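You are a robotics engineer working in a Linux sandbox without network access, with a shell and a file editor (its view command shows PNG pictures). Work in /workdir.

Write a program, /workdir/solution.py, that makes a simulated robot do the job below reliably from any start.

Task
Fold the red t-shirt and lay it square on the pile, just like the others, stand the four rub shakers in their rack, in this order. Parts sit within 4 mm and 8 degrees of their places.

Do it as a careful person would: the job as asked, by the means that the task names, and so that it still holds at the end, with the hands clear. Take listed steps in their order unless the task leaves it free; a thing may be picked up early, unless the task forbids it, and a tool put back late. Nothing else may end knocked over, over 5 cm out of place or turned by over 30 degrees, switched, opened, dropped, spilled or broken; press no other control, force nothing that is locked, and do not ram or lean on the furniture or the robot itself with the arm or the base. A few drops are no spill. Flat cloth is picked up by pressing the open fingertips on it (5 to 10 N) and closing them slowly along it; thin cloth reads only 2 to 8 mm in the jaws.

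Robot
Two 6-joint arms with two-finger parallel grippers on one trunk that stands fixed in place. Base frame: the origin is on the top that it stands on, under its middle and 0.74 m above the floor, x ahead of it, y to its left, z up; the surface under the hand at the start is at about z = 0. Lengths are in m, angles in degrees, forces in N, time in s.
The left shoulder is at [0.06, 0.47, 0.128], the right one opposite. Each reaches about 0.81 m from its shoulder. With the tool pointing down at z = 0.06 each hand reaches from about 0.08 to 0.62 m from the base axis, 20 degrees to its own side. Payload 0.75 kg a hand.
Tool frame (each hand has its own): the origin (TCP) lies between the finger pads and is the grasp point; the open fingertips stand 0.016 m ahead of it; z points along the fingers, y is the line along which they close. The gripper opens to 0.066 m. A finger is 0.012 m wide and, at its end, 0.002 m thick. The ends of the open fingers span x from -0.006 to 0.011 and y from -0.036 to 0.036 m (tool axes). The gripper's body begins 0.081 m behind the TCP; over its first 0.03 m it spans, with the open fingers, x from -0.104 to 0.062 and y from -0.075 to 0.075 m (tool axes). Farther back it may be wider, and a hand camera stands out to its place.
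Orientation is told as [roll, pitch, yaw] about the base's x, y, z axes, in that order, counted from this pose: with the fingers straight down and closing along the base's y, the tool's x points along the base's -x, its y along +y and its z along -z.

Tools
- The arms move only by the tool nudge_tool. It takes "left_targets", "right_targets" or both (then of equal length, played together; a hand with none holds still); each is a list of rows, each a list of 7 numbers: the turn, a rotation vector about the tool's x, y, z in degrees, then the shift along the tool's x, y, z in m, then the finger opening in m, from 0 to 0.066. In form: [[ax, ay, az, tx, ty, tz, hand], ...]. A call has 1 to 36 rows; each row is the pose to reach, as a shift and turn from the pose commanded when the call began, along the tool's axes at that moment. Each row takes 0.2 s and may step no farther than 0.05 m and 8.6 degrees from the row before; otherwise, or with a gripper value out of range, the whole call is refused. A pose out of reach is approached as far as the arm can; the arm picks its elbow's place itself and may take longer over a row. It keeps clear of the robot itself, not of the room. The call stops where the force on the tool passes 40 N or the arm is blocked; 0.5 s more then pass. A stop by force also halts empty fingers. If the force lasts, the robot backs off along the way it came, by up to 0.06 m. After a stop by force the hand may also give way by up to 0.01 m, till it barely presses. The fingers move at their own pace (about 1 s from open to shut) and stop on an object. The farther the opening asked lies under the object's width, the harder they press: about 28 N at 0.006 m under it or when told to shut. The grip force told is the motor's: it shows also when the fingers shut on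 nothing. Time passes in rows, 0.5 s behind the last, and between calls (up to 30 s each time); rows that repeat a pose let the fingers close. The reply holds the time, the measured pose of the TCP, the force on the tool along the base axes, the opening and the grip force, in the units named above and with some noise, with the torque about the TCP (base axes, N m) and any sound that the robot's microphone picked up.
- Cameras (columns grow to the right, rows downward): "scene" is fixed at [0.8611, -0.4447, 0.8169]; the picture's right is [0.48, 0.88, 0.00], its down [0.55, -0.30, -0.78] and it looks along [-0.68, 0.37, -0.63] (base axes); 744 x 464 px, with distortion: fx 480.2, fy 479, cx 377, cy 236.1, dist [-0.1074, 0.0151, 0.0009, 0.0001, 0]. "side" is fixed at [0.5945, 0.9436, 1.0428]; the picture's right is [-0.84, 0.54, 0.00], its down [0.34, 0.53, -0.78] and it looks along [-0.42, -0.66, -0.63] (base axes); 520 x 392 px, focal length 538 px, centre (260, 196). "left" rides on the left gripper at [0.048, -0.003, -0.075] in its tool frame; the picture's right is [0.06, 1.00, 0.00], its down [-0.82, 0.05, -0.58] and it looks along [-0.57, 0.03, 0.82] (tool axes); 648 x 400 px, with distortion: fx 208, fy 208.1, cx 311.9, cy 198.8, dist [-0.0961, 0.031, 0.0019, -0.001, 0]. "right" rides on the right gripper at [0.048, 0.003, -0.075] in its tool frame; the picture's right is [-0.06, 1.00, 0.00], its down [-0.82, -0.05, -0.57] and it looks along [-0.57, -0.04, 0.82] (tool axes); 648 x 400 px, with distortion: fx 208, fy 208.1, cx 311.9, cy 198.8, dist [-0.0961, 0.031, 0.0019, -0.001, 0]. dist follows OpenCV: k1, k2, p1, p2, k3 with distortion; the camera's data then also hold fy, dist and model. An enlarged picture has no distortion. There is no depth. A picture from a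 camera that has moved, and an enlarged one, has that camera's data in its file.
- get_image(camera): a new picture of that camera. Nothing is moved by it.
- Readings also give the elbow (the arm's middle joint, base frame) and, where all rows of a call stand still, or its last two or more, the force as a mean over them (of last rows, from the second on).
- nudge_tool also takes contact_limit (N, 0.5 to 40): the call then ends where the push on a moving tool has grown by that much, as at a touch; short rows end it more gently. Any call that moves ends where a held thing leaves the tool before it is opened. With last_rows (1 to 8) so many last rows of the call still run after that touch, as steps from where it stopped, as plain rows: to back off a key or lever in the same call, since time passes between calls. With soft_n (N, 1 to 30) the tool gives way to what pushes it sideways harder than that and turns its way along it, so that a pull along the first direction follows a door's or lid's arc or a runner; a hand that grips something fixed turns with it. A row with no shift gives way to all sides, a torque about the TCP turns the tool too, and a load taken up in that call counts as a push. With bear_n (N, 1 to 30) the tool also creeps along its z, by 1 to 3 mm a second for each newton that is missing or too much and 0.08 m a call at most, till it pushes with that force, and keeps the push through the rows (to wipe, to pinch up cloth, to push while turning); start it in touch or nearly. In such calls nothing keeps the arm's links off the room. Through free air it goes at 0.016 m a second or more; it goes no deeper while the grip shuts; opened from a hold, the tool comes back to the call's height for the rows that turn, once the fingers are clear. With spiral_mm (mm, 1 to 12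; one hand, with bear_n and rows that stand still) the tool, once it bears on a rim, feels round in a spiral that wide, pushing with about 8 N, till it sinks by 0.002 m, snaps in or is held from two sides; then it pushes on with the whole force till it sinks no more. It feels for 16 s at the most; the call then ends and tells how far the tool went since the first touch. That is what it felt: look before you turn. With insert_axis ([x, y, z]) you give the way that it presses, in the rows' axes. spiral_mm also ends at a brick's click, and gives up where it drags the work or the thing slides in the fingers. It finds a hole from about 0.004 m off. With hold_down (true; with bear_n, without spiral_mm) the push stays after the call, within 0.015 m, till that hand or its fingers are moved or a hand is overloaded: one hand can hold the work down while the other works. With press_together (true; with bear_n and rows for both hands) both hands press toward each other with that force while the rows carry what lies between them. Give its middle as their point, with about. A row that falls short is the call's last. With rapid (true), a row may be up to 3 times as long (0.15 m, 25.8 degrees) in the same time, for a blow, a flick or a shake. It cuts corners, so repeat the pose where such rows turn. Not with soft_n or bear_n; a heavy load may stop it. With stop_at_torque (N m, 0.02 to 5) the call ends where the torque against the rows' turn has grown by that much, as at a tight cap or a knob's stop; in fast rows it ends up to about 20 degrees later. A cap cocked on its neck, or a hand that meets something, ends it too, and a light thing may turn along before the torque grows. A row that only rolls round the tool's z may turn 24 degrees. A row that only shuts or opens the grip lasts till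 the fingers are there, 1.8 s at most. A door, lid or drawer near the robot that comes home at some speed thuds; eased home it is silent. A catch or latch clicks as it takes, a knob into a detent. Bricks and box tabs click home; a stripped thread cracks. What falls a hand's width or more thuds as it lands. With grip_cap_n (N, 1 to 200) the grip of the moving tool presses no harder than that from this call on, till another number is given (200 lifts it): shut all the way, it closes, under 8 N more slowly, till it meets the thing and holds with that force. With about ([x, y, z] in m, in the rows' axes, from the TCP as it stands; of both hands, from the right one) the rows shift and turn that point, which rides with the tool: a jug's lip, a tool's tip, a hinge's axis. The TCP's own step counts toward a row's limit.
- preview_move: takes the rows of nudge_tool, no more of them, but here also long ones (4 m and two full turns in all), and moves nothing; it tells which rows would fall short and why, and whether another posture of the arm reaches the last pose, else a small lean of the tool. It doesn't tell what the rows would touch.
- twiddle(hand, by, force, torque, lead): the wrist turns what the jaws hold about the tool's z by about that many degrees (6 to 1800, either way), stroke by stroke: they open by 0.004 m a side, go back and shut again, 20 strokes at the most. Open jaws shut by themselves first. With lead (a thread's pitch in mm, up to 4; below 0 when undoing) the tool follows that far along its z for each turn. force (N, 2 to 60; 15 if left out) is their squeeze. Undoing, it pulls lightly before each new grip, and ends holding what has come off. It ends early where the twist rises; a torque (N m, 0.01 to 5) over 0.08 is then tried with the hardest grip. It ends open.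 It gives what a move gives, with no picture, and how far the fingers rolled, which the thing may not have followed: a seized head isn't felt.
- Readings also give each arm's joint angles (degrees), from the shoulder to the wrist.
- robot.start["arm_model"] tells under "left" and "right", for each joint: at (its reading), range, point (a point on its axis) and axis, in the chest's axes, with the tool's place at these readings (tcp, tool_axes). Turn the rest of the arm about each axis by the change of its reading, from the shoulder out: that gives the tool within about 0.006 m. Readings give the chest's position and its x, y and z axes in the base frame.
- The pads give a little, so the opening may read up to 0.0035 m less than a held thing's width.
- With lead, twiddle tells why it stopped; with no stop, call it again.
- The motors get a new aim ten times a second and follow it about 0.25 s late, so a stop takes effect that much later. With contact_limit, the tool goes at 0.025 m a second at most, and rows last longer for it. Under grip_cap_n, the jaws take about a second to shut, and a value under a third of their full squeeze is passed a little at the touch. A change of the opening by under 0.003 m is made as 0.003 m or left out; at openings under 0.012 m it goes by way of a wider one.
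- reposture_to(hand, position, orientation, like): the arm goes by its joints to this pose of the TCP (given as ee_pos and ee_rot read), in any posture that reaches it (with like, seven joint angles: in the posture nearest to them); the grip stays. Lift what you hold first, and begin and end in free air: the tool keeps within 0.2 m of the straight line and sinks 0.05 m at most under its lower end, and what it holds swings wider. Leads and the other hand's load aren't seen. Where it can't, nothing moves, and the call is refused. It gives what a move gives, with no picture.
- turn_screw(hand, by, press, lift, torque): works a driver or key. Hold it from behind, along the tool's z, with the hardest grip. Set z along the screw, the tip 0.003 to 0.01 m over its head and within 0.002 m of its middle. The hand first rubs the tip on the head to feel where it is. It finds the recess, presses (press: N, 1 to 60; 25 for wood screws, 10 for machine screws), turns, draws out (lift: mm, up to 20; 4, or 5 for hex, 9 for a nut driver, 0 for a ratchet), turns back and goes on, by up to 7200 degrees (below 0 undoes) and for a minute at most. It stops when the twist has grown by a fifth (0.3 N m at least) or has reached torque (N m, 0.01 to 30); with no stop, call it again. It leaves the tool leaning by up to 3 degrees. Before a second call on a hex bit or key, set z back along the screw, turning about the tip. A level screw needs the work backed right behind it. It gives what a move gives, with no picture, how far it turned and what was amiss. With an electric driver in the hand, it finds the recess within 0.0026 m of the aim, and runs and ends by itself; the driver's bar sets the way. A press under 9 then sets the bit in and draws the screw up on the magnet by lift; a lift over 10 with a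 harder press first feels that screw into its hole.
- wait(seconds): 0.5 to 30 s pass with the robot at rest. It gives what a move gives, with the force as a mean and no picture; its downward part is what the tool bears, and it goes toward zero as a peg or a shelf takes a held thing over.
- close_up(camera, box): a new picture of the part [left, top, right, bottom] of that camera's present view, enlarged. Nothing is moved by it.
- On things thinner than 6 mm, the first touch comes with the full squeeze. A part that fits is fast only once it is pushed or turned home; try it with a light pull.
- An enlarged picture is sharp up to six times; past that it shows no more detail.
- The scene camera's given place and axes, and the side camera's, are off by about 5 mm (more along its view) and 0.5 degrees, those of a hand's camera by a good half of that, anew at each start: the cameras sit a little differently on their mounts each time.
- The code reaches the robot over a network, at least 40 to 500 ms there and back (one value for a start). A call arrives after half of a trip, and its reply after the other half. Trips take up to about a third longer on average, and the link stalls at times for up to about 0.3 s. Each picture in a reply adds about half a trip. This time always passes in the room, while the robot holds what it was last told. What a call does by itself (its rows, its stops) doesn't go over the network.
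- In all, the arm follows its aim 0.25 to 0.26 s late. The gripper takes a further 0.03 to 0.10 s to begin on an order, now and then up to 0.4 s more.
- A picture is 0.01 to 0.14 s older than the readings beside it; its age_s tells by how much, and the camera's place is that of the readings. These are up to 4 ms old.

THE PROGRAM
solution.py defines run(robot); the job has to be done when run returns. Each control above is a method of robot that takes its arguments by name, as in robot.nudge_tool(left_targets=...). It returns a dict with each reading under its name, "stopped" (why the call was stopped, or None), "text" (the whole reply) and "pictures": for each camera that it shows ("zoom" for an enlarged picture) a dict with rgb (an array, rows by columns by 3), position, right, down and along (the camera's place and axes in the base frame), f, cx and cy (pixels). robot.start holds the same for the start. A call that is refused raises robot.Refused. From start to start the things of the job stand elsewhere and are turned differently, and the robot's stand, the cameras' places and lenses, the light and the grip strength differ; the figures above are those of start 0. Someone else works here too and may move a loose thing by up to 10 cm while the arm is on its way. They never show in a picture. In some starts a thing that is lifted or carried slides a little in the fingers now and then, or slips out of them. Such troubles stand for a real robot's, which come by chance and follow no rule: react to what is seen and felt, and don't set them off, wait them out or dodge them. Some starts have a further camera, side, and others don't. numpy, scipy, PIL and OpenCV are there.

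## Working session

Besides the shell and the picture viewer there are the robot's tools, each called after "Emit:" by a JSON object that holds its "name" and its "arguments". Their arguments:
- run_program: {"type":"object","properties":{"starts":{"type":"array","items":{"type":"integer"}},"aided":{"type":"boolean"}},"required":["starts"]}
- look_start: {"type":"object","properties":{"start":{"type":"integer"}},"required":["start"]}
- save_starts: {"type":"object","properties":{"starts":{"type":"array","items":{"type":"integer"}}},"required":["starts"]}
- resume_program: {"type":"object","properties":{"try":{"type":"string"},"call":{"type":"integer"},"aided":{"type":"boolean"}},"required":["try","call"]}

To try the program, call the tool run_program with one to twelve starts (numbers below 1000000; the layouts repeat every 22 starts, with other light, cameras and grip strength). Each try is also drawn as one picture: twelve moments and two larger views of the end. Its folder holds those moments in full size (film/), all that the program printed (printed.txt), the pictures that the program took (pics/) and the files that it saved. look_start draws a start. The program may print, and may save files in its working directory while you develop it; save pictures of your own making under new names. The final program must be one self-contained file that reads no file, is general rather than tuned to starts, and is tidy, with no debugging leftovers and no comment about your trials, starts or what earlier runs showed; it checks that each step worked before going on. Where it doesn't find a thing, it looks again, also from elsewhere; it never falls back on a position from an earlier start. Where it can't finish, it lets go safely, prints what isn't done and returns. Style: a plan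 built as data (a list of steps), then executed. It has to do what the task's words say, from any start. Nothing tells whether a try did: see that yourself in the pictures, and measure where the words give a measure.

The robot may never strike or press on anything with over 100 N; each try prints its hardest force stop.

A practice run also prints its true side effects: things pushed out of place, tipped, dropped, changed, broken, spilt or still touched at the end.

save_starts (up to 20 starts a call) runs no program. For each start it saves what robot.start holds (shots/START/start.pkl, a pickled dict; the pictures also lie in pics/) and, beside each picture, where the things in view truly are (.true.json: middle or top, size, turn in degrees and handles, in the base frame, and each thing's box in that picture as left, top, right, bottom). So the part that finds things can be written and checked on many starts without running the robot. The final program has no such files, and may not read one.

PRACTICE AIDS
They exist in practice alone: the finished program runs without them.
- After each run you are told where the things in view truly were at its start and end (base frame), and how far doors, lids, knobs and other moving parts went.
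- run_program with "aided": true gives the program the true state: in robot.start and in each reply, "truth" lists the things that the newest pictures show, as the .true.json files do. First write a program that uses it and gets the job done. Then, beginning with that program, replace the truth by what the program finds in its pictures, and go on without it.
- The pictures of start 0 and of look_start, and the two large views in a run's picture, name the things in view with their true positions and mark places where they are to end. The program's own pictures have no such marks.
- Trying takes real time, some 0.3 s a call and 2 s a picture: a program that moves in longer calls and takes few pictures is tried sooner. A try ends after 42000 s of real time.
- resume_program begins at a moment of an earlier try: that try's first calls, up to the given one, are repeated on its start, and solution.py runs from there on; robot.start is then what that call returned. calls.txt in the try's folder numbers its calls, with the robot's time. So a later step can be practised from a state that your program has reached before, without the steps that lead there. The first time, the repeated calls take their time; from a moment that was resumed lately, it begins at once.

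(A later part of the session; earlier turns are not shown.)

Emit:
{"name": "run_program", "arguments": {"starts": [0,3,4,5,8,9,13,15,16,17,19,20], "aided": true}}

```text
start 0: the program ran to its end; ended at 583 s after 382 calls; force stops 0; side effects: none; picture: runs/017_start0/film.png
truly, at the start (base frame, m): red t-shirt middle [0.305, -0.05, 0.002], its own corners (two of the hem, then the upper outer ends) [[0.505, 0.107, 0.002], [0.515, -0.194, 0.003], [0.212, -0.284, 0.003], [0.196, 0.176, 0.003]], the middle of its top edge [0.125, -0.057, 0.002], 100% lying open; rub shaker middle [0.208, -0.424, 0.046], turned 27.0 degrees; rub shaker middle [0.227, -0.566, 0.046], turned 57.0 degrees; rub shaker middle [0.006, 0.283, 0.046], turned -51.0 degrees; rub shaker middle [0.117, 0.256, 0.046], turned -150.0 degrees; folded red t-shirt middle [0.355, 0.302, 0.051], turned 73.0 degrees; display rack middle [0.36, -0.395, 0.014], turned 90.0 degrees; folded red t-shirt middle [0.363, 0.301, 0.03], turned 74.0 degrees; folded red t-shirt middle [0.359, 0.308, 0.01], turned 71.0 degrees
truly, at the end (base frame, m): red t-shirt middle [0.378, 0.301, 0.072], its own corners (two of the hem, then the upper outer ends) [[0.295, 0.284, 0.07], [0.312, 0.349, 0.071], [0.361, 0.366, 0.071], [0.342, 0.333, 0.081]], the middle of its top edge [0.284, 0.328, 0.065], 29% lying open; rub shaker middle [0.391, -0.439, 0.058], turned 17.0 degrees; rub shaker middle [0.312, -0.438, 0.058], turned 98.0 degrees; rub shaker middle [0.391, -0.359, 0.058], turned -52.0 degrees; rub shaker middle [0.311, -0.359, 0.058], turned -173.0 degrees; display rack middle [0.353, -0.398, 0.014], turned 90.0 degrees; folded red t-shirt middle [0.371, 0.306, 0.051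], turned 77.0 degrees; folded red t-shirt middle [0.379, 0.306, 0.03], turned 78.0 degrees; folded red t-shirt middle [0.374, 0.308, 0.01], turned 76.0 degrees

start 3: the program ran to its end; ended at 577 s after 389 calls; force stops 0; side effects: none; picture: runs/017_start3/film.png
truly, at the start (base frame, m): red t-shirt middle [0.296, -0.059, 0.002], its own corners (two of the hem, then the upper outer ends) [[0.496, 0.098, 0.002], [0.506, -0.203, 0.002], [0.203, -0.293, 0.003], [0.187, 0.167, 0.003]], the middle of its top edge [0.116, -0.066, 0.002], 100% lying open; rub shaker middle [0.199, -0.448, 0.046], turned -53.0 degrees; rub shaker middle [0.131, -0.28, 0.046], turned -46.0 degrees; rub shaker middle [0.215, 0.248, 0.046], turned 139.0 degrees; rub shaker middle [0.15, 0.346, 0.046], turned -175.0 degrees; display rack middle [0.36, -0.395, 0.014], turned 90.0 degrees; folded red t-shirt middle [0.394, 0.285, 0.051], turned 104.0 degrees; folded red t-shirt middle [0.4, 0.283, 0.03], turned 105.0 degrees; folded red t-shirt middle [0.393, 0.287, 0.01], turned 103.0 degrees
truly, at the end (base frame, m): red t-shirt middle [0.419, 0.294, 0.073], its own corners (two of the hem, then the upper outer ends) [[0.35, 0.262, 0.072], [0.329, 0.31, 0.072], [0.375, 0.332, 0.07], [0.397, 0.336, 0.08]], the middle of its top edge [0.322, 0.276, 0.068], 28% lying open; rub shaker middle [0.398, -0.433, 0.058], turned -54.0 degrees; rub shaker middle [0.318, -0.435, 0.058], turned -107.0 degrees; rub shaker middle [0.317, -0.355, 0.058], turned 99.0 degrees; rub shaker middle [0.397, -0.355, 0.058], turned 131.0 degrees; display rack middle [0.359, -0.395, 0.014], turned 90.0 degrees; folded red t-shirt middle [0.407, 0.292, 0.051], turned 97.0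 degrees; folded red t-shirt middle [0.413, 0.29, 0.03], turned 98.0 degrees; folded red t-shirt middle [0.406, 0.29, 0.01], turned 97.0 degrees
a shaker has slid in the fingers; taking it anew
a shaker has slid in the fingers; taking it anew

start 4: the program ran to its end; ended at 557 s after 362 calls; force stops 0; side effects: none; picture: runs/017_start4/film.png
truly, at the start (base frame, m): red t-shirt middle [0.279, 0.039, 0.002], its own corners (two of the hem, then the upper outer ends) [[0.479, 0.196, 0.002], [0.489, -0.105, 0.002], [0.185, -0.194, 0.003], [0.171, 0.266, 0.003]], the middle of its top edge [0.099, 0.033, 0.002], 100% lying open; rub shaker middle [0.111, -0.325, 0.046], turned 63.0 degrees; rub shaker middle [0.219, -0.252, 0.046], turned -172.0 degrees; rub shaker middle [0.244, 0.577, 0.046], turned -36.0 degrees; rub shaker middle [0.191, 0.43, 0.046], turned -39.0 degrees; folded red t-shirt middle [0.368, 0.386, 0.051], turned 68.0 degrees; display rack middle [0.36, -0.295, 0.014], turned 90.0 degrees; folded red t-shirt middle [0.377, 0.384, 0.03], turned 69.0 degrees; folded red t-shirt middle [0.373, 0.392, 0.01], turned 67.0 degrees
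truly, at the end (base frame, m): red t-shirt middle [0.371, 0.394, 0.073], its own corners (two of the hem, then the upper outer ends) [[0.302, 0.362, 0.07], [0.299, 0.413, 0.074], [0.346, 0.457, 0.075], [0.346, 0.45, 0.083]], the middle of its top edge [0.269, 0.405, 0.063], 28% lying open; rub shaker middle [0.397, -0.334, 0.058], turned 18.0 degrees; rub shaker middle [0.317, -0.335, 0.058], turned 163.0 degrees; rub shaker middle [0.318, -0.255, 0.058], turned -166.0 degrees; rub shaker middle [0.399, -0.254, 0.058], turned -100.0 degrees; folded red t-shirt middle [0.362, 0.39, 0.051], turned 83.0 degrees; folded red t-shirt middle [0.368, 0.39, 0.03], turned 84.0 degrees; folded red t-shirt middle [0.364, 0.393, 0.01], turned 82.0 degrees; display rack middle [0.358, -0.295, 0.014], turned 90.0 degrees

start 5: the program ran to its end; ended at 633 s after 372 calls; force stops 0; side effects: none; picture: runs/017_start5/film.png
truly, at the start (base frame, m): red t-shirt middle [0.315, 0.046, 0.002], its own corners (two of the hem, then the upper outer ends) [[0.517, 0.201, 0.002], [0.523, -0.1, 0.002], [0.219, -0.187, 0.003], [0.209, 0.274, 0.003]], the middle of its top edge [0.135, 0.042, 0.002], 100% lying open; rub shaker middle [0.155, -0.193, 0.046], turned 143.0 degrees; rub shaker middle [0.222, -0.395, 0.046], turned -79.0 degrees; rub shaker middle [0.045, 0.29, 0.046], turned -48.0 degrees; rub shaker middle [0.154, 0.329, 0.046], turned 112.0 degrees; display rack middle [0.36, -0.295, 0.014], turned 90.0 degrees; folded red t-shirt middle [0.392, 0.378, 0.051], turned 100.0 degrees; folded red t-shirt middle [0.398, 0.376, 0.03], turned 101.0 degrees; folded red t-shirt middle [0.391, 0.38, 0.01], turned 98.0 degrees
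truly, at the end (base frame, m): red t-shirt middle [0.41, 0.393, 0.073], its own corners (two of the hem, then the upper outer ends) [[0.345, 0.347, 0.071], [0.335, 0.422, 0.071], [0.367, 0.356, 0.07], [0.355, 0.416, 0.076]], the middle of its top edge [0.309, 0.371, 0.063], 30% lying open; rub shaker middle [0.319, -0.337, 0.058], turned 99.0 degrees; rub shaker middle [0.399, -0.337, 0.058], turned -80.0 degrees; rub shaker middle [0.398, -0.256, 0.058], turned -59.0 degrees; rub shaker middle [0.318, -0.256, 0.058], turned 70.0 degrees; folded red t-shirt middle [0.402, 0.387, 0.051], turned 104.0 degrees; folded red t-shirt middle [0.409, 0.385, 0.03], turned 105.0 degrees; folded red t-shirt middle [0.401, 0.383, 0.01], turned 103.0 degrees; display rack middle [0.359, -0.295, 0.014], turned 90.0 degrees

start 8: the program ran to its end; ended at 615 s after 383 calls; force stops 0; side effects: none; picture: runs/017_start8/film.png
truly, at the start (base frame, m): red t-shirt middle [0.305, -0.1, 0.002], its own corners (two of the hem, then the upper outer ends) [[0.505, 0.057, 0.002], [0.515, -0.244, 0.003], [0.212, -0.334, 0.003], [0.196, 0.126, 0.003]], the middle of its top edge [0.125, -0.107, 0.002], 100% lying open; rub shaker middle [0.234, -0.536, 0.046], turned -170.0 degrees; rub shaker middle [0.194, -0.377, 0.046], turned 82.0 degrees; rub shaker middle [0.047, 0.167, 0.046], turned -93.0 degrees; rub shaker middle [0.196, 0.349, 0.046], turned 159.0 degrees; folded red t-shirt middle [0.391, 0.302, 0.051], turned 97.0 degrees; display rack middle [0.36, -0.445, 0.014], turned 90.0 degrees; folded red t-shirt middle [0.397, 0.3, 0.03], turned 98.0 degrees; folded red t-shirt middle [0.39, 0.305, 0.01], turned 96.0 degrees
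truly, at the end (base frame, m): red t-shirt middle [0.418, 0.318, 0.073], its own corners (two of the hem, then the upper outer ends) [[0.344, 0.29, 0.07], [0.338, 0.337, 0.07], [0.392, 0.27, 0.071], [0.378, 0.35, 0.076]], the middle of its top edge [0.321, 0.307, 0.064], 28% lying open; rub shaker middle [0.4, -0.484, 0.058], turned -162.0 degrees; rub shaker middle [0.318, -0.484, 0.058], turned 43.0 degrees; rub shaker middle [0.399, -0.404, 0.058], turned -87.0 degrees; rub shaker middle [0.319, -0.405, 0.058], turned 98.0 degrees; display rack middle [0.359, -0.445, 0.014], turned 90.0 degrees; folded red t-shirt middle [0.403, 0.315, 0.051], turned 101.0 degrees; folded red t-shirt middle [0.409, 0.313, 0.03], turned 102.0 degrees; folded red t-shirt middle [0.402, 0.314, 0.01], turned 101.0 degrees

start 9: the program ran to its end; ended at 564 s after 396 calls; force stops 0; side effects: none; picture: runs/017_start9/film.png
truly, at the start (base frame, m): red t-shirt middle [0.287, 0.048, 0.002], its own corners (two of the hem, then the upper outer ends) [[0.484, 0.209, 0.002], [0.5, -0.091, 0.002], [0.199, -0.188, 0.003], [0.174, 0.272, 0.003]], the middle of its top edge [0.107, 0.038, 0.002], 100% lying open; rub shaker middle [0.239, -0.361, 0.046], turned 12.0 degrees; rub shaker middle [0.135, -0.26, 0.046], turned 161.0 degrees; rub shaker middle [0.024, 0.311, 0.046], turned 152.0 degrees; rub shaker middle [0.326, 0.245, 0.046], turned -52.0 degrees; display rack middle [0.36, -0.295, 0.014], turned 90.0 degrees; folded red t-shirt middle [0.394, 0.425, 0.051], turned 91.0 degrees; folded red t-shirt middle [0.399, 0.424, 0.03], turned 92.0 degrees; folded red t-shirt middle [0.393, 0.43, 0.01], turned 89.0 degrees
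truly, at the end (base frame, m): red t-shirt middle [0.415, 0.433, 0.073], its own corners (two of the hem, then the upper outer ends) [[0.347, 0.399, 0.071], [0.346, 0.452, 0.071], [0.373, 0.422, 0.065], [0.373, 0.448, 0.074]], the middle of its top edge [0.312, 0.431, 0.063], 30% lying open; rub shaker middle [0.319, -0.336, 0.058], turned 5.0 degrees; rub shaker middle [0.4, -0.336, 0.058], turned 103.0 degrees; rub shaker middle [0.398, -0.256, 0.058], turned 167.0 degrees; rub shaker middle [0.319, -0.254, 0.058], turned -115.0 degrees; folded red t-shirt middle [0.409, 0.429, 0.051], turned 96.0 degrees; folded red t-shirt middle [0.415, 0.427, 0.03], turned 97.0 degrees; folded red t-shirt middle [0.408, 0.428, 0.01], turned 95.0 degrees; display rack middle [0.36, -0.295, 0.014], turned 90.0 degrees
a shaker has slid in the fingers; taking it anew
a shaker has slid in the fingers; taking it anew

start 13: the program ran to its end; ended at 604 s after 332 calls; force stops 0; side effects: none; picture: runs/017_start13/film.png
truly, at the start (base frame, m): red t-shirt middle [0.305, 0.05, 0.002], its own corners (two of the hem, then the upper outer ends) [[0.505, 0.207, 0.002], [0.515, -0.094, 0.003], [0.212, -0.184, 0.003], [0.196, 0.276, 0.003]], the middle of its top edge [0.125, 0.043, 0.002], 100% lying open; rub shaker middle [0.159, -0.35, 0.046], turned 138.0 degrees; rub shaker middle [0.108, -0.192, 0.046], turned -15.0 degrees; rub shaker middle [0.322, 0.53, 0.046], turned -139.0 degrees; rub shaker middle [0.082, 0.305, 0.046], turned -93.0 degrees; display rack middle [0.36, -0.295, 0.014], turned 90.0 degrees; folded red t-shirt middle [0.401, 0.364, 0.051], turned 91.0 degrees; folded red t-shirt middle [0.407, 0.363, 0.03], turned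 92.0 degrees; folded red t-shirt middle [0.4, 0.369, 0.01], turned 89.0 degrees
truly, at the end (base frame, m): red t-shirt middle [0.416, 0.365, 0.073], its own corners (two of the hem, then the upper outer ends) [[0.347, 0.313, 0.07], [0.341, 0.387, 0.071], [0.377, 0.428, 0.07], [0.368, 0.401, 0.081]], the middle of its top edge [0.316, 0.359, 0.063], 29% lying open; rub shaker middle [0.4, -0.335, 0.058], turned 109.0 degrees; rub shaker middle [0.319, -0.335, 0.058], turned -68.0 degrees; rub shaker middle [0.321, -0.254, 0.058], turned 140.0 degrees; rub shaker middle [0.4, -0.255, 0.058], turned -85.0 degrees; folded red t-shirt middle [0.408, 0.363, 0.051], turned 95.0 degrees; folded red t-shirt middle [0.413, 0.361, 0.03], turned 96.0 degrees; folded red t-shirt middle [0.407, 0.362, 0.01], turned 95.0 degrees; display rack middle [0.36, -0.295, 0.014], turned 90.0 degrees

start 15: the program ran to its end; ended at 754 s after 417 calls; force stops 0; side effects: none; picture: runs/017_start15/film.png
truly, at the start (base frame, m): red t-shirt middle [0.305, 0.05, 0.002], its own corners (two of the hem, then the upper outer ends) [[0.505, 0.207, 0.002], [0.515, -0.094, 0.003], [0.212, -0.184, 0.003], [0.196, 0.276, 0.003]], the middle of its top edge [0.125, 0.043, 0.002], 100% lying open; rub shaker middle [0.221, -0.342, 0.046], turned 5.0 degrees; rub shaker middle [0.133, -0.249, 0.046], turned -148.0 degrees; rub shaker middle [0.204, 0.322, 0.046], turned 81.0 degrees; rub shaker middle [0.232, 0.501, 0.046], turned 19.0 degrees; display rack middle [0.36, -0.295, 0.014], turned 90.0 degrees; folded red t-shirt middle [0.397, 0.41, 0.051], turned 86.0 degrees; folded red t-shirt middle [0.403, 0.41, 0.03], turned 87.0 degrees; folded red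 t-shirt middle [0.398, 0.416, 0.01], turned 85.0 degrees
truly, at the end (base frame, m): red t-shirt middle [0.412, 0.415, 0.073], its own corners (two of the hem, then the upper outer ends) [[0.337, 0.375, 0.071], [0.341, 0.445, 0.075], [0.375, 0.386, 0.068], [0.386, 0.447, 0.077]], the middle of its top edge [0.313, 0.399, 0.063], 30% lying open; rub shaker middle [0.396, -0.336, 0.058], turned -12.0 degrees; rub shaker middle [0.316, -0.335, 0.058], turned 167.0 degrees; rub shaker middle [0.317, -0.255, 0.058], turned 36.0 degrees; rub shaker middle [0.396, -0.256, 0.058], turned -94.0 degrees; folded red t-shirt middle [0.405, 0.413, 0.051], turned 96.0 degrees; folded red t-shirt middle [0.41, 0.41, 0.03], turned 97.0 degrees; folded red t-shirt middle [0.403, 0.409, 0.01], turned 95.0 degrees; display rack middle [0.357, -0.296, 0.014], turned 90.0 degrees
a shaker has slid in the fingers; taking it anew
a shaker has slid in the fingers; taking it anew

start 16: the program ran to its end; ended at 681 s after 370 calls; force stops 0; side effects: none; picture: runs/017_start16/film.png
truly, at the start (base frame, m): red t-shirt middle [0.305, -0.05, 0.002], its own corners (two of the hem, then the upper outer ends) [[0.505, 0.108, 0.002], [0.515, -0.194, 0.003], [0.212, -0.284, 0.003], [0.196, 0.176, 0.003]], the middle of its top edge [0.125, -0.056, 0.002], 100% lying open; rub shaker middle [0.397, -0.524, 0.046], turned 91.0 degrees; rub shaker middle [0.113, -0.26, 0.046], turned -47.0 degrees; rub shaker middle [0.061, 0.276, 0.046], turned 166.0 degrees; rub shaker middle [0.179, 0.357, 0.046], turned -170.0 degrees; display rack middle [0.36, -0.395, 0.014], turned 90.0 degrees; folded red t-shirt middle [0.373, 0.321, 0.051], turned 89.0 degrees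; folded red t-shirt middle [0.378, 0.321, 0.03], turned 91.0 degrees; folded red t-shirt middle [0.372, 0.327, 0.01], turned 88.0 degrees
truly, at the end (base frame, m): red t-shirt middle [0.392, 0.334, 0.073], its own corners (two of the hem, then the upper outer ends) [[0.32, 0.297, 0.071], [0.298, 0.355, 0.071], [0.337, 0.38, 0.07], [0.356, 0.368, 0.079]], the middle of its top edge [0.301, 0.303, 0.064], 29% lying open; rub shaker middle [0.317, -0.433, 0.058], turned 146.0 degrees; rub shaker middle [0.397, -0.435, 0.058], turned -115.0 degrees; rub shaker middle [0.318, -0.354, 0.058], turned 154.0 degrees; rub shaker middle [0.397, -0.354, 0.058], turned 126.0 degrees; folded red t-shirt middle [0.381, 0.331, 0.051], turned 103.0 degrees; display rack middle [0.358, -0.394, 0.014], turned 90.0 degrees; folded red t-shirt middle [0.387, 0.329, 0.03], turned 104.0 degrees; folded red t-shirt middle [0.38, 0.33, 0.01], turned 103.0 degrees

start 17: the program ran to its end; ended at 586 s after 437 calls; force stops 0; side effects: none; picture: runs/017_start17/film.png
truly, at the start (base frame, m): red t-shirt middle [0.275, -0.052, 0.002], its own corners (two of the hem, then the upper outer ends) [[0.478, 0.102, 0.002], [0.483, -0.199, 0.003], [0.178, -0.284, 0.003], [0.17, 0.176, 0.003]], the middle of its top edge [0.095, -0.055, 0.002], 100% lying open; rub shaker middle [0.228, -0.348, 0.046], turned -76.0 degrees; rub shaker middle [0.108, -0.318, 0.046], turned 121.0 degrees; rub shaker middle [0.117, 0.21, 0.046], turned -90.0 degrees; rub shaker middle [0.207, 0.338, 0.046], turned -19.0 degrees; display rack middle [0.36, -0.395, 0.014], turned 90.0 degrees; folded red t-shirt middle [0.401, 0.294, 0.051], turned 100.0 degrees; folded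 red t-shirt middle [0.407, 0.292, 0.03], turned 101.0 degrees; folded red t-shirt middle [0.399, 0.296, 0.01], turned 99.0 degrees
truly, at the end (base frame, m): red t-shirt middle [0.427, 0.304, 0.074], its own corners (two of the hem, then the upper outer ends) [[0.36, 0.271, 0.075], [0.347, 0.345, 0.07], [0.385, 0.36, 0.07], [0.424, 0.309, 0.085]], the middle of its top edge [0.327, 0.288, 0.063], 30% lying open; rub shaker middle [0.317, -0.436, 0.058], turned -107.0 degrees; rub shaker middle [0.396, -0.436, 0.058], turned 51.0 degrees; rub shaker middle [0.397, -0.357, 0.058], turned -117.0 degrees; rub shaker middle [0.317, -0.357, 0.058], turned -78.0 degrees; display rack middle [0.358, -0.396, 0.014], turned 90.0 degrees; folded red t-shirt middle [0.416, 0.298, 0.051], turned 97.0 degrees; folded red t-shirt middle [0.422, 0.295, 0.03], turned 98.0 degrees; folded red t-shirt middle [0.415, 0.296, 0.01], turned 96.0 degrees
a shaker has slid in the fingers; taking it anew

start 19: the program ran to its end; ended at 538 s after 361 calls; force stops 0; side effects: none; picture: runs/017_start19/film.png
truly, at the start (base frame, m): red t-shirt middle [0.27, 0.044, 0.002], its own corners (two of the hem, then the upper outer ends) [[0.465, 0.207, 0.002], [0.485, -0.093, 0.002], [0.185, -0.193, 0.003], [0.154, 0.267, 0.003]], the middle of its top edge [0.091, 0.032, 0.002], 100% lying open; rub shaker middle [0.209, -0.367, 0.046], turned 169.0 degrees; rub shaker middle [0.208, -0.271, 0.046], turned 74.0 degrees; rub shaker middle [0.086, 0.314, 0.046], turned -86.0 degrees; rub shaker middle [0.226, 0.466, 0.046], turned 28.0 degrees; display rack middle [0.36, -0.295, 0.014], turned 90.0 degrees; folded red t-shirt middle [0.412, 0.427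, 0.051], turned 91.0 degrees; folded red t-shirt middle [0.418, 0.427, 0.03], turned 92.0 degrees; folded red t-shirt middle [0.411, 0.433, 0.01], turned 89.0 degrees
truly, at the end (base frame, m): red t-shirt middle [0.429, 0.438, 0.074], its own corners (two of the hem, then the upper outer ends) [[0.358, 0.419, 0.072], [0.353, 0.473, 0.07], [0.402, 0.514, 0.076], [0.395, 0.47, 0.082]], the middle of its top edge [0.328, 0.427, 0.063], 30% lying open; rub shaker middle [0.397, -0.337, 0.058], turned 177.0 degrees; rub shaker middle [0.317, -0.336, 0.058], turned 47.0 degrees; rub shaker middle [0.317, -0.256, 0.058], turned -102.0 degrees; rub shaker middle [0.398, -0.256, 0.058], turned -72.0 degrees; folded red t-shirt middle [0.418, 0.428, 0.051], turned 93.0 degrees; folded red t-shirt middle [0.424, 0.427, 0.03], turned 94.0 degrees; folded red t-shirt middle [0.417, 0.427, 0.01], turned 93.0 degrees; display rack middle [0.358, -0.296, 0.014], turned 90.0 degrees

start 20: the program ran to its end; ended at 670 s after 431 calls; force stops 0; side effects: none; picture: runs/017_start20/film.png
truly, at the start (base frame, m): red t-shirt middle [0.255, -0.05, 0.002], its own corners (two of the hem, then the upper outer ends) [[0.455, 0.108, 0.002], [0.465, -0.194, 0.003], [0.162, -0.284, 0.003], [0.146, 0.176, 0.003]], the middle of its top edge [0.075, -0.056, 0.002], 100% lying open; rub shaker middle [0.038, -0.332, 0.046], turned 63.0 degrees; rub shaker middle [0.073, -0.253, 0.046], turned -136.0 degrees; rub shaker middle [0.033, 0.16, 0.046], turned -104.0 degrees; rub shaker middle [0.069, 0.27, 0.046], turned -106.0 degrees; display rack middle [0.31, -0.395, 0.014], turned 90.0 degrees; folded red t-shirt middle [0.312, 0.296, 0.051],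 turned 92.0 degrees; folded red t-shirt middle [0.318, 0.295, 0.03], turned 93.0 degrees; folded red t-shirt middle [0.311, 0.302, 0.01], turned 91.0 degrees
truly, at the end (base frame, m): red t-shirt middle [0.321, 0.31, 0.073], its own corners (two of the hem, then the upper outer ends) [[0.252, 0.278, 0.071], [0.247, 0.351, 0.07], [0.269, 0.291, 0.066], [0.291, 0.33, 0.071]], the middle of its top edge [0.223, 0.302, 0.063], 30% lying open; rub shaker middle [0.348, -0.435, 0.058], turned -31.0 degrees; rub shaker middle [0.268, -0.435, 0.058], turned 145.0 degrees; rub shaker middle [0.268, -0.355, 0.058], turned -158.0 degrees; rub shaker middle [0.348, -0.355, 0.058], turned -130.0 degrees; display rack middle [0.309, -0.395, 0.014], turned 90.0 degrees; folded red t-shirt middle [0.311, 0.305, 0.051], turned 93.0 degrees; folded red t-shirt middle [0.316, 0.303, 0.03], turned 94.0 degrees; folded red t-shirt middle [0.313, 0.306, 0.01], turned 93.0 degrees
a shaker has slid in the fingers; taking it anew
```

```bash
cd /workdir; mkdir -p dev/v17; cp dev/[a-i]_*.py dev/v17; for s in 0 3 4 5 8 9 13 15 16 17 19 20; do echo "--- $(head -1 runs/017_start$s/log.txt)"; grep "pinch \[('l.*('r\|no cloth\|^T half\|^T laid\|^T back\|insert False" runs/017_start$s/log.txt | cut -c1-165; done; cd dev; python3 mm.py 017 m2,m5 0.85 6
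```

```text
--- 0 {'SHOULDER': (0.022, 0.016, 0.052)}
 pinch [('l', 0.0032, [4, 0, 6]), ('r', 0.0058, [4, 5, 6])] 192
T half corners [[78, 81], [-78, 80], [-79, -96], [89, -89]] hem [[-75, -42], [-73, 23]] neck [-66, -2] top 0.053 slabs [447, -65, 179.3] [[88, -365], [93, -372]]
 pinch [('l', 0.0081, [-3, 2, 2]), ('r', 0.007, [1, 3, -2])] 292
T laid corners [[-70, -105], [93, -91], [90, 79], [-80, 76]] hem [[-66, -41], [-66, 26]] neck [-84, -4] top 0.097 slabs [414, 50, 1.0] [[6, -1], [-1, 6]]
T back corners [[87, -93], [90, 80], [-82, 83], [-76, -100]] hem [[-69, -39], [-67, 29]] neck [-90, 2] top 0.094 slabs [371, 306, -13.0] [[8, 2], [2, 3]]
--- 3 {'SHOULDER': (0.026, 0.016, 0.046)}
 pinch [('l', 0.0038, [0, -3, 3]), ('r', 0.0061, [2, 1, 10])] 231
T half corners [[84, 83], [-83, 90], [-82, -91], [74, -87]] hem [[-78, -38], [-78, 34]] neck [-48, 7] top 0.058 slabs [430, -51, 181.7] [[21, -335], [27, -339]]
 pinch [('l', 0.0061, [-2, -2, 0]), ('r', 0.0072, [-1, 2, 0])] 318
T laid corners [[-75, -89], [93, -91], [95, 80], [-80, 82]] hem [[-61, -23], [-76, 27]] neck [-87, -5] top 0.097 slabs [416, 46, 6.0] [[5, -3], [-2, 3]]
T back corners [[-73, -89], [96, -89], [94, 81], [-82, 82]] hem [[-60, -23], [-75, 27]] neck [-86, -6] top 0.096 slabs [407, 292, 7.0] [[6, -3], [-1, -2]]
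--- 4 {'SHOULDER': (0.026, 0.016, 0.046)}
 pinch [('l', 0.0067, [0, -2, 9]), ('r', 0.0046, [2, 1, 5])] 200
T half corners [[96, 82], [-92, 80], [-90, -62], [97, -79]] hem [[-61, -28], [-53, 29]] neck [-96, 11] top 0.035 slabs [433, 55, 187.6] [[12, -333], [15, -342]]
 pinch [('l', 0.0065, [1, -2, 5]), ('r', 0.007, [0, 2, 0])] 289
T laid corners [[-83, -82], [98, -76], [83, 91], [-89, 85]] hem [[-56, -39], [-65, 13]] neck [-94, 0] top 0.093 slabs [408, 41, -2.0] [[5, 0], [-1, 6]]
T back corners [[98, -75], [84, 92], [-87, 89], [-84, -79]] hem [[-56, -35], [-65, 15]] neck [-94, 4] top 0.093 slabs [362, 390, -7.0] [[6, 1], [2, 3]]
--- 5 {'SHOULDER': (0.022, 0.016, 0.052)}
 pinch [('l', 0.0039, [3, 0, 9]), ('r', 0.0039, [0, 1, 2])] 240
T half corners [[86, 84], [-103, 70], [-94, -74], [88, -86]] hem [[-66, -34], [-63, 33]] neck [-95, -1] top 0.036 slabs [468, 45, 184.1] [[46, -336], [53, -340]]
 pinch [('l', 0.0065, [-3, -5, 2]), ('r', 0.0052, [-2, 3, -2])] 349
T laid corners [[-85, -89], [90, -86], [102, 75], [-83, 99]] hem [[-65, -26], [-56, 49]] neck [-94, 6] top 0.094 slabs [415, 46, 2.0] [[6, -1], [-1, 6]]
T back corners [[-85, -88], [91, -86], [102, 77], [-82, 100]] hem [[-65, -25], [-57, 50]] neck [-94, 7] top 0.094 slabs [402, 387, 14.0] [[6, -4], [-2, -4]]
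--- 8 {'SHOULDER': (0.022, 0.016, 0.052)}
 pinch [('l', 0.0034, [-1, -2, 1]), ('r', 0.0064, [2, -1, 15])] 238
T half corners [[92, 84], [-88, 76], [-74, -79], [91, -78]] hem [[-69, -17], [-72, 37]] neck [-91, 10] top 0.044 slabs [439, -80, 183.4] [[20, -382], [26, -387]]
 pinch [('l', 0.0067, [-3, -3, 2]), ('r', 0.0062, [-4, 3, 6])] 344
T laid corners [[-77, -87], [90, -91], [93, 84], [-70, 88]] hem [[-63, -14], [-60, 33]] neck [-82, 7] top 0.094 slabs [416, 41, 2.0] [[5, -1], [-1, 6]]
T back corners [[-77, -87], [89, -91], [94, 84], [-69, 89]] hem [[-63, -13], [-60, 34]] neck [-82, 8] top 0.094 slabs [403, 315, 11.0] [[6, -3], [-1, -1]]
--- 9 {'SHOULDER': (0.022, 0.016, 0.052)}
 pinch [('l', 0.0043, [3, -3, 5]), ('r', 0.0049, [2, 1, 5])] 198
T half corners [[87, 88], [-105, 80], [-105, -66], [86, -87]] hem [[-64, -37], [-67, 26]] neck [-103, 8] top 0.036 slabs [431, 61, 184.7] [[2, -365], [8, -371]]
 pinch [('l', 0.0067, [3, -3, 2]), ('r', 0.0064, [2, -1, 1])] 278
T laid corners [[-90, -87], [87, -89], [97, 83], [-86, 96]] hem [[-65, -23], [-61, 29]] neck [-95, 12] top 0.094 slabs [424, 43, 1.0] [[5, 0], [-1, 6]]
T back corners [[-90, -87], [88, -88], [97, 84], [-87, 96]] hem [[-65, -23], [-60, 29]] neck [-96, 12] top 0.094 slabs [409, 429, 6.0] [[6, -3], [-1, -1]]
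--- 13 {'SHOULDER': (0.022, 0.016, 0.052)}
 pinch [('l', 0.0036, [0, -1, 7]), ('r', 0.0048, [1, 3, 7])] 208
T half corners [[90, 81], [-94, 81], [-73, -88], [84, -87]] hem [[-70, -32], [-63, 40]] neck [-103, 15] top 0.043 slabs [445, 67, 189.9] [[-14, -299], [-8, -306]]
 pinch [('l', 0.005, [2, 0, 2]), ('r', 0.0043, [-2, 2, 0])] 305
T laid corners [[-61, -102], [95, -80], [92, 79], [-87, 86]] hem [[-65, -47], [-67, 26]] neck [-93, 0] top 0.092 slabs [415, 43, 1.0] [[5, 0], [-2, 7]]
T back corners [[-85, -76], [94, -82], [95, 79], [-84, 89]] hem [[-65, -44], [-65, 30]] neck [-92, 4] top 0.092 slabs [408, 363, 5.0] [[5, -2], [-1, -1]]
--- 15 {'SHOULDER': (0.026, 0.016, 0.046)}
 pinch [('l', 0.0042, [1, -4, 9]), ('r', 0.0054, [2, 2, 5])] 261
T half corners [[79, 87], [-107, 66], [-103, -70], [81, -84]] hem [[-77, -33], [-71, 42]] neck [-106, -8] top 0.034 slabs [438, 67, 186.5] [[-4, -345], [0, -351]]
 pinch [('l', 0.0072, [0, -4, 3]), ('r', 0.0048, [-4, 1, -2])] 382
T laid corners [[-84, -91], [94, -83], [91, 85], [-90, 86]] hem [[-71, -33], [-60, 36]] neck [-91, -6] top 0.091 slabs [421, 44, 0.0] [[5, 0], [-1, 6]]
T back corners [[-86, -89], [93, -81], [91, 86], [-90, 88]] hem [[-72, -31], [-60, 39]] neck [-93, -4] top 0.091 slabs [405, 413, 6.0] [[5, -4], [-2, -4]]
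--- 16 {'SHOULDER': (0.022, 0.016, 0.052)}
 pinch [('l', 0.0061, [2, -1, 2]), ('r', 0.0068, [3, 3, 9])] 285
T half corners [[85, 85], [-77, 92], [-75, -89], [87, -78]] hem [[-77, -36], [-77, 35]] neck [-57, 1] top 0.053 slabs [448, -39, 183.0] [[51, -363], [57, -369]]
 pinch [('l', 0.0076, [-2, -2, 2]), ('r', 0.0072, [-2, 3, 1])] 383
T laid corners [[-74, -94], [99, -79], [92, 82], [-71, 95]] hem [[-67, -21], [-75, 40]] neck [-85, -12] top 0.096 slabs [415, 45, 1.0] [[5, -1], [-1, 6]]
T back corners [[-74, -92], [99, -78], [93, 83], [-70, 97]] hem [[-67, -19], [-75, 42]] neck [-84, -9] top 0.095 slabs [381, 331, 13.0] [[5, -3], [-1, -1]]
--- 17 {'SHOULDER': (0.026, 0.016, 0.046)}
 pinch [('l', 0.0053, [2, -1, 3]), ('r', 0.0044, [2, 1, 8])] 254
T half corners [[89, 77], [-97, 78], [-100, -72], [86, -86]] hem [[-65, -34], [-67, 29]] neck [-103, 3] top 0.035 slabs [425, -48, 183.3] [[-2, -340], [6, -345]]
 pinch [('l', 0.0076, [-1, -3, 3]), ('r', 0.0066, [1, 2, -1])] 330
T laid corners [[-79, -85], [97, -79], [98, 82], [-86, 88]] hem [[-59, -21], [-63, 54]] neck [-89, 0] top 0.096 slabs [417, 48, 2.0] [[5, -1], [-1, 6]]
T back corners [[-79, -85], [97, -79], [99, 82], [-87, 89]] hem [[-59, -20], [-63, 55]] neck [-90, 1] top 0.096 slabs [416, 298, 7.0] [[6, -4], [-1, -2]]
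--- 19 {'SHOULDER': (0.022, 0.016, 0.052)}
 pinch [('l', 0.0045, [4, -1, 7]), ('r', 0.0039, [1, 4, 7])] 213
T half corners [[88, 84], [-74, 91], [-74, -87], [84, -89]] hem [[-70, -32], [-73, 35]] neck [-98, 1] top 0.056 slabs [407, 56, 181.0] [[-18, -371], [-11, -377]]
 pinch [('l', 0.0072, [-2, -2, 1]), ('r', 0.0072, [3, 1, -1])] 296
T laid corners [[-82, -82], [86, -85], [95, 85], [-90, 79]] hem [[-60, -8], [-63, 47]] neck [-90, 2] top 0.094 slabs [415, 45, 0.0] [[5, 0], [-1, 6]]
T back corners [[-83, -81], [86, -85], [98, 85], [-89, 80]] hem [[-60, -6], [-63, 48]] neck [-90, 4] top 0.093 slabs [418, 428, 3.0] [[6, -1], [-1, -1]]
--- 20 {'SHOULDER': (0.022, 0.016, 0.052)}
 pinch [('l', 0.005, [-1, -1, 4]), ('r', 0.008, [0, 1, 9])] 270
T half corners [[94, 72], [-88, 67], [-88, -69], [94, -97]] hem [[-56, -35], [-60, 25]] neck [-92, 1] top 0.036 slabs [402, -42, 189.1] [[29, -346], [35, -354]]
 pinch [('l', 0.0076, [0, -1, 4]), ('r', 0.0066, [0, 2, 0])] 357
T laid corners [[-82, -92], [99, -76], [94, 81], [-80, 97]] hem [[-60, -26], [-62, 47]] neck [-88, 1] top 0.096 slabs [403, 50, 1.0] [[5, -1], [-2, 6]]
T back corners [[-83, -91], [98, -76], [95, 82], [-80, 99]] hem [[-60, -24], [-62, 49]] neck [-88, 2] top 0.095 slabs [311, 305, 3.0] [[5, -2], [2, 1]]
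```

View /tmp/a.png

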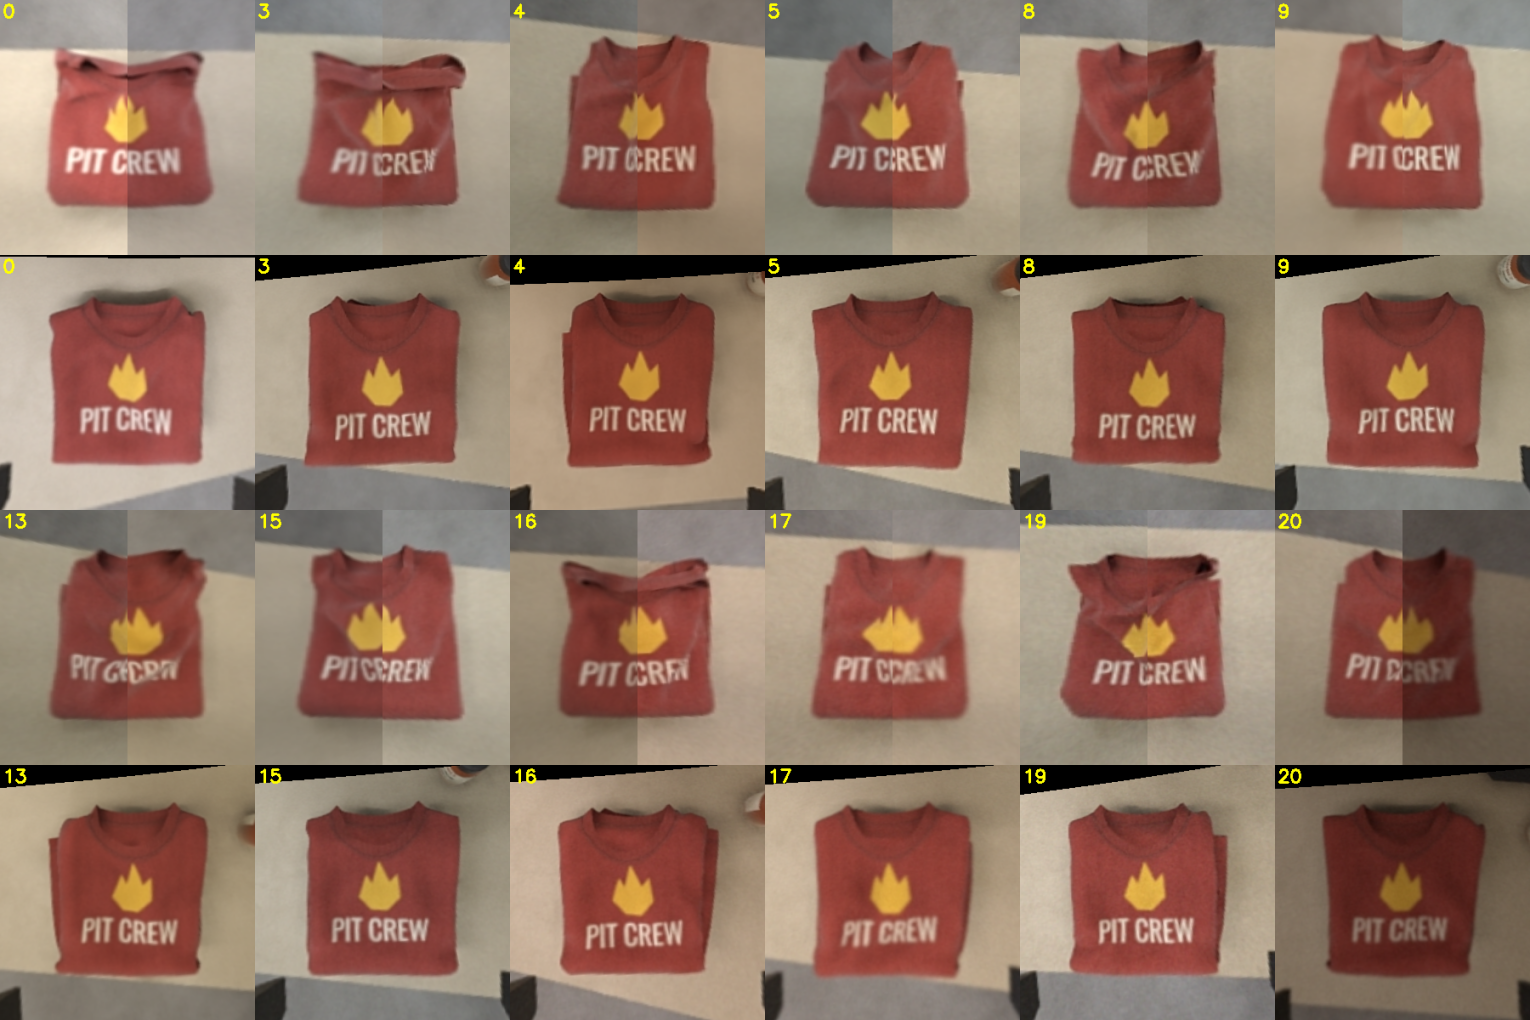

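```bash
cd /workdir; ls; ls dev; wc -l dev/[a-i]_*.py; cat dev/mkf
```

```text
__pycache__
dev
pics
runs
shots
solution.py
start0
D.py
L.py
a_geom.py
b_arm.py
c_view.py
cal.py
cs.py
d_cal.py
des.py
e1.py
e2.py
e3.py
e_cloth.py
ed.py
f_find.py
fake.py
fit.pkl
fr.py
g_shake.py
h_shirt.py
i_plan.py
lay.py
lib0.py
mk
mkf
mkr
mm.py
ms.py
old
ov.py
reg.py
reg2.py
reg3.py
sag.py
sh.py
sheet.py
t1.py
t10.py
t11.py
t12.py
t13.py
t14.py
t15.py
t16.py
t17.py
t18.py
t19.py
t2.py
t20.py
t21.py
t22.py
t23.py
t24.py
t25.py
t3.py
t4.py
t5.py
t6.py
t7.py
t8.py
t9.py
u.py
v16
v17
x1.py
x2.py
x3.py
x4.py
x5.py
x6.py
x7.py
x8.py
x9.py
x_dev.py
y_log.py
z1.py
zs.py
  115 dev/a_geom.py
  306 dev/b_arm.py
  116 dev/c_view.py
  128 dev/d_cal.py
  117 dev/e_cloth.py
  135 dev/f_find.py
  357 dev/g_shake.py
  339 dev/h_shirt.py
   61 dev/i_plan.py
 1674 total
#!/bin/bash
cd /workdir/dev; cat [a-i]_*.py "$@" > ../solution.py; python3 -m py_compile ../solution.py; date
```

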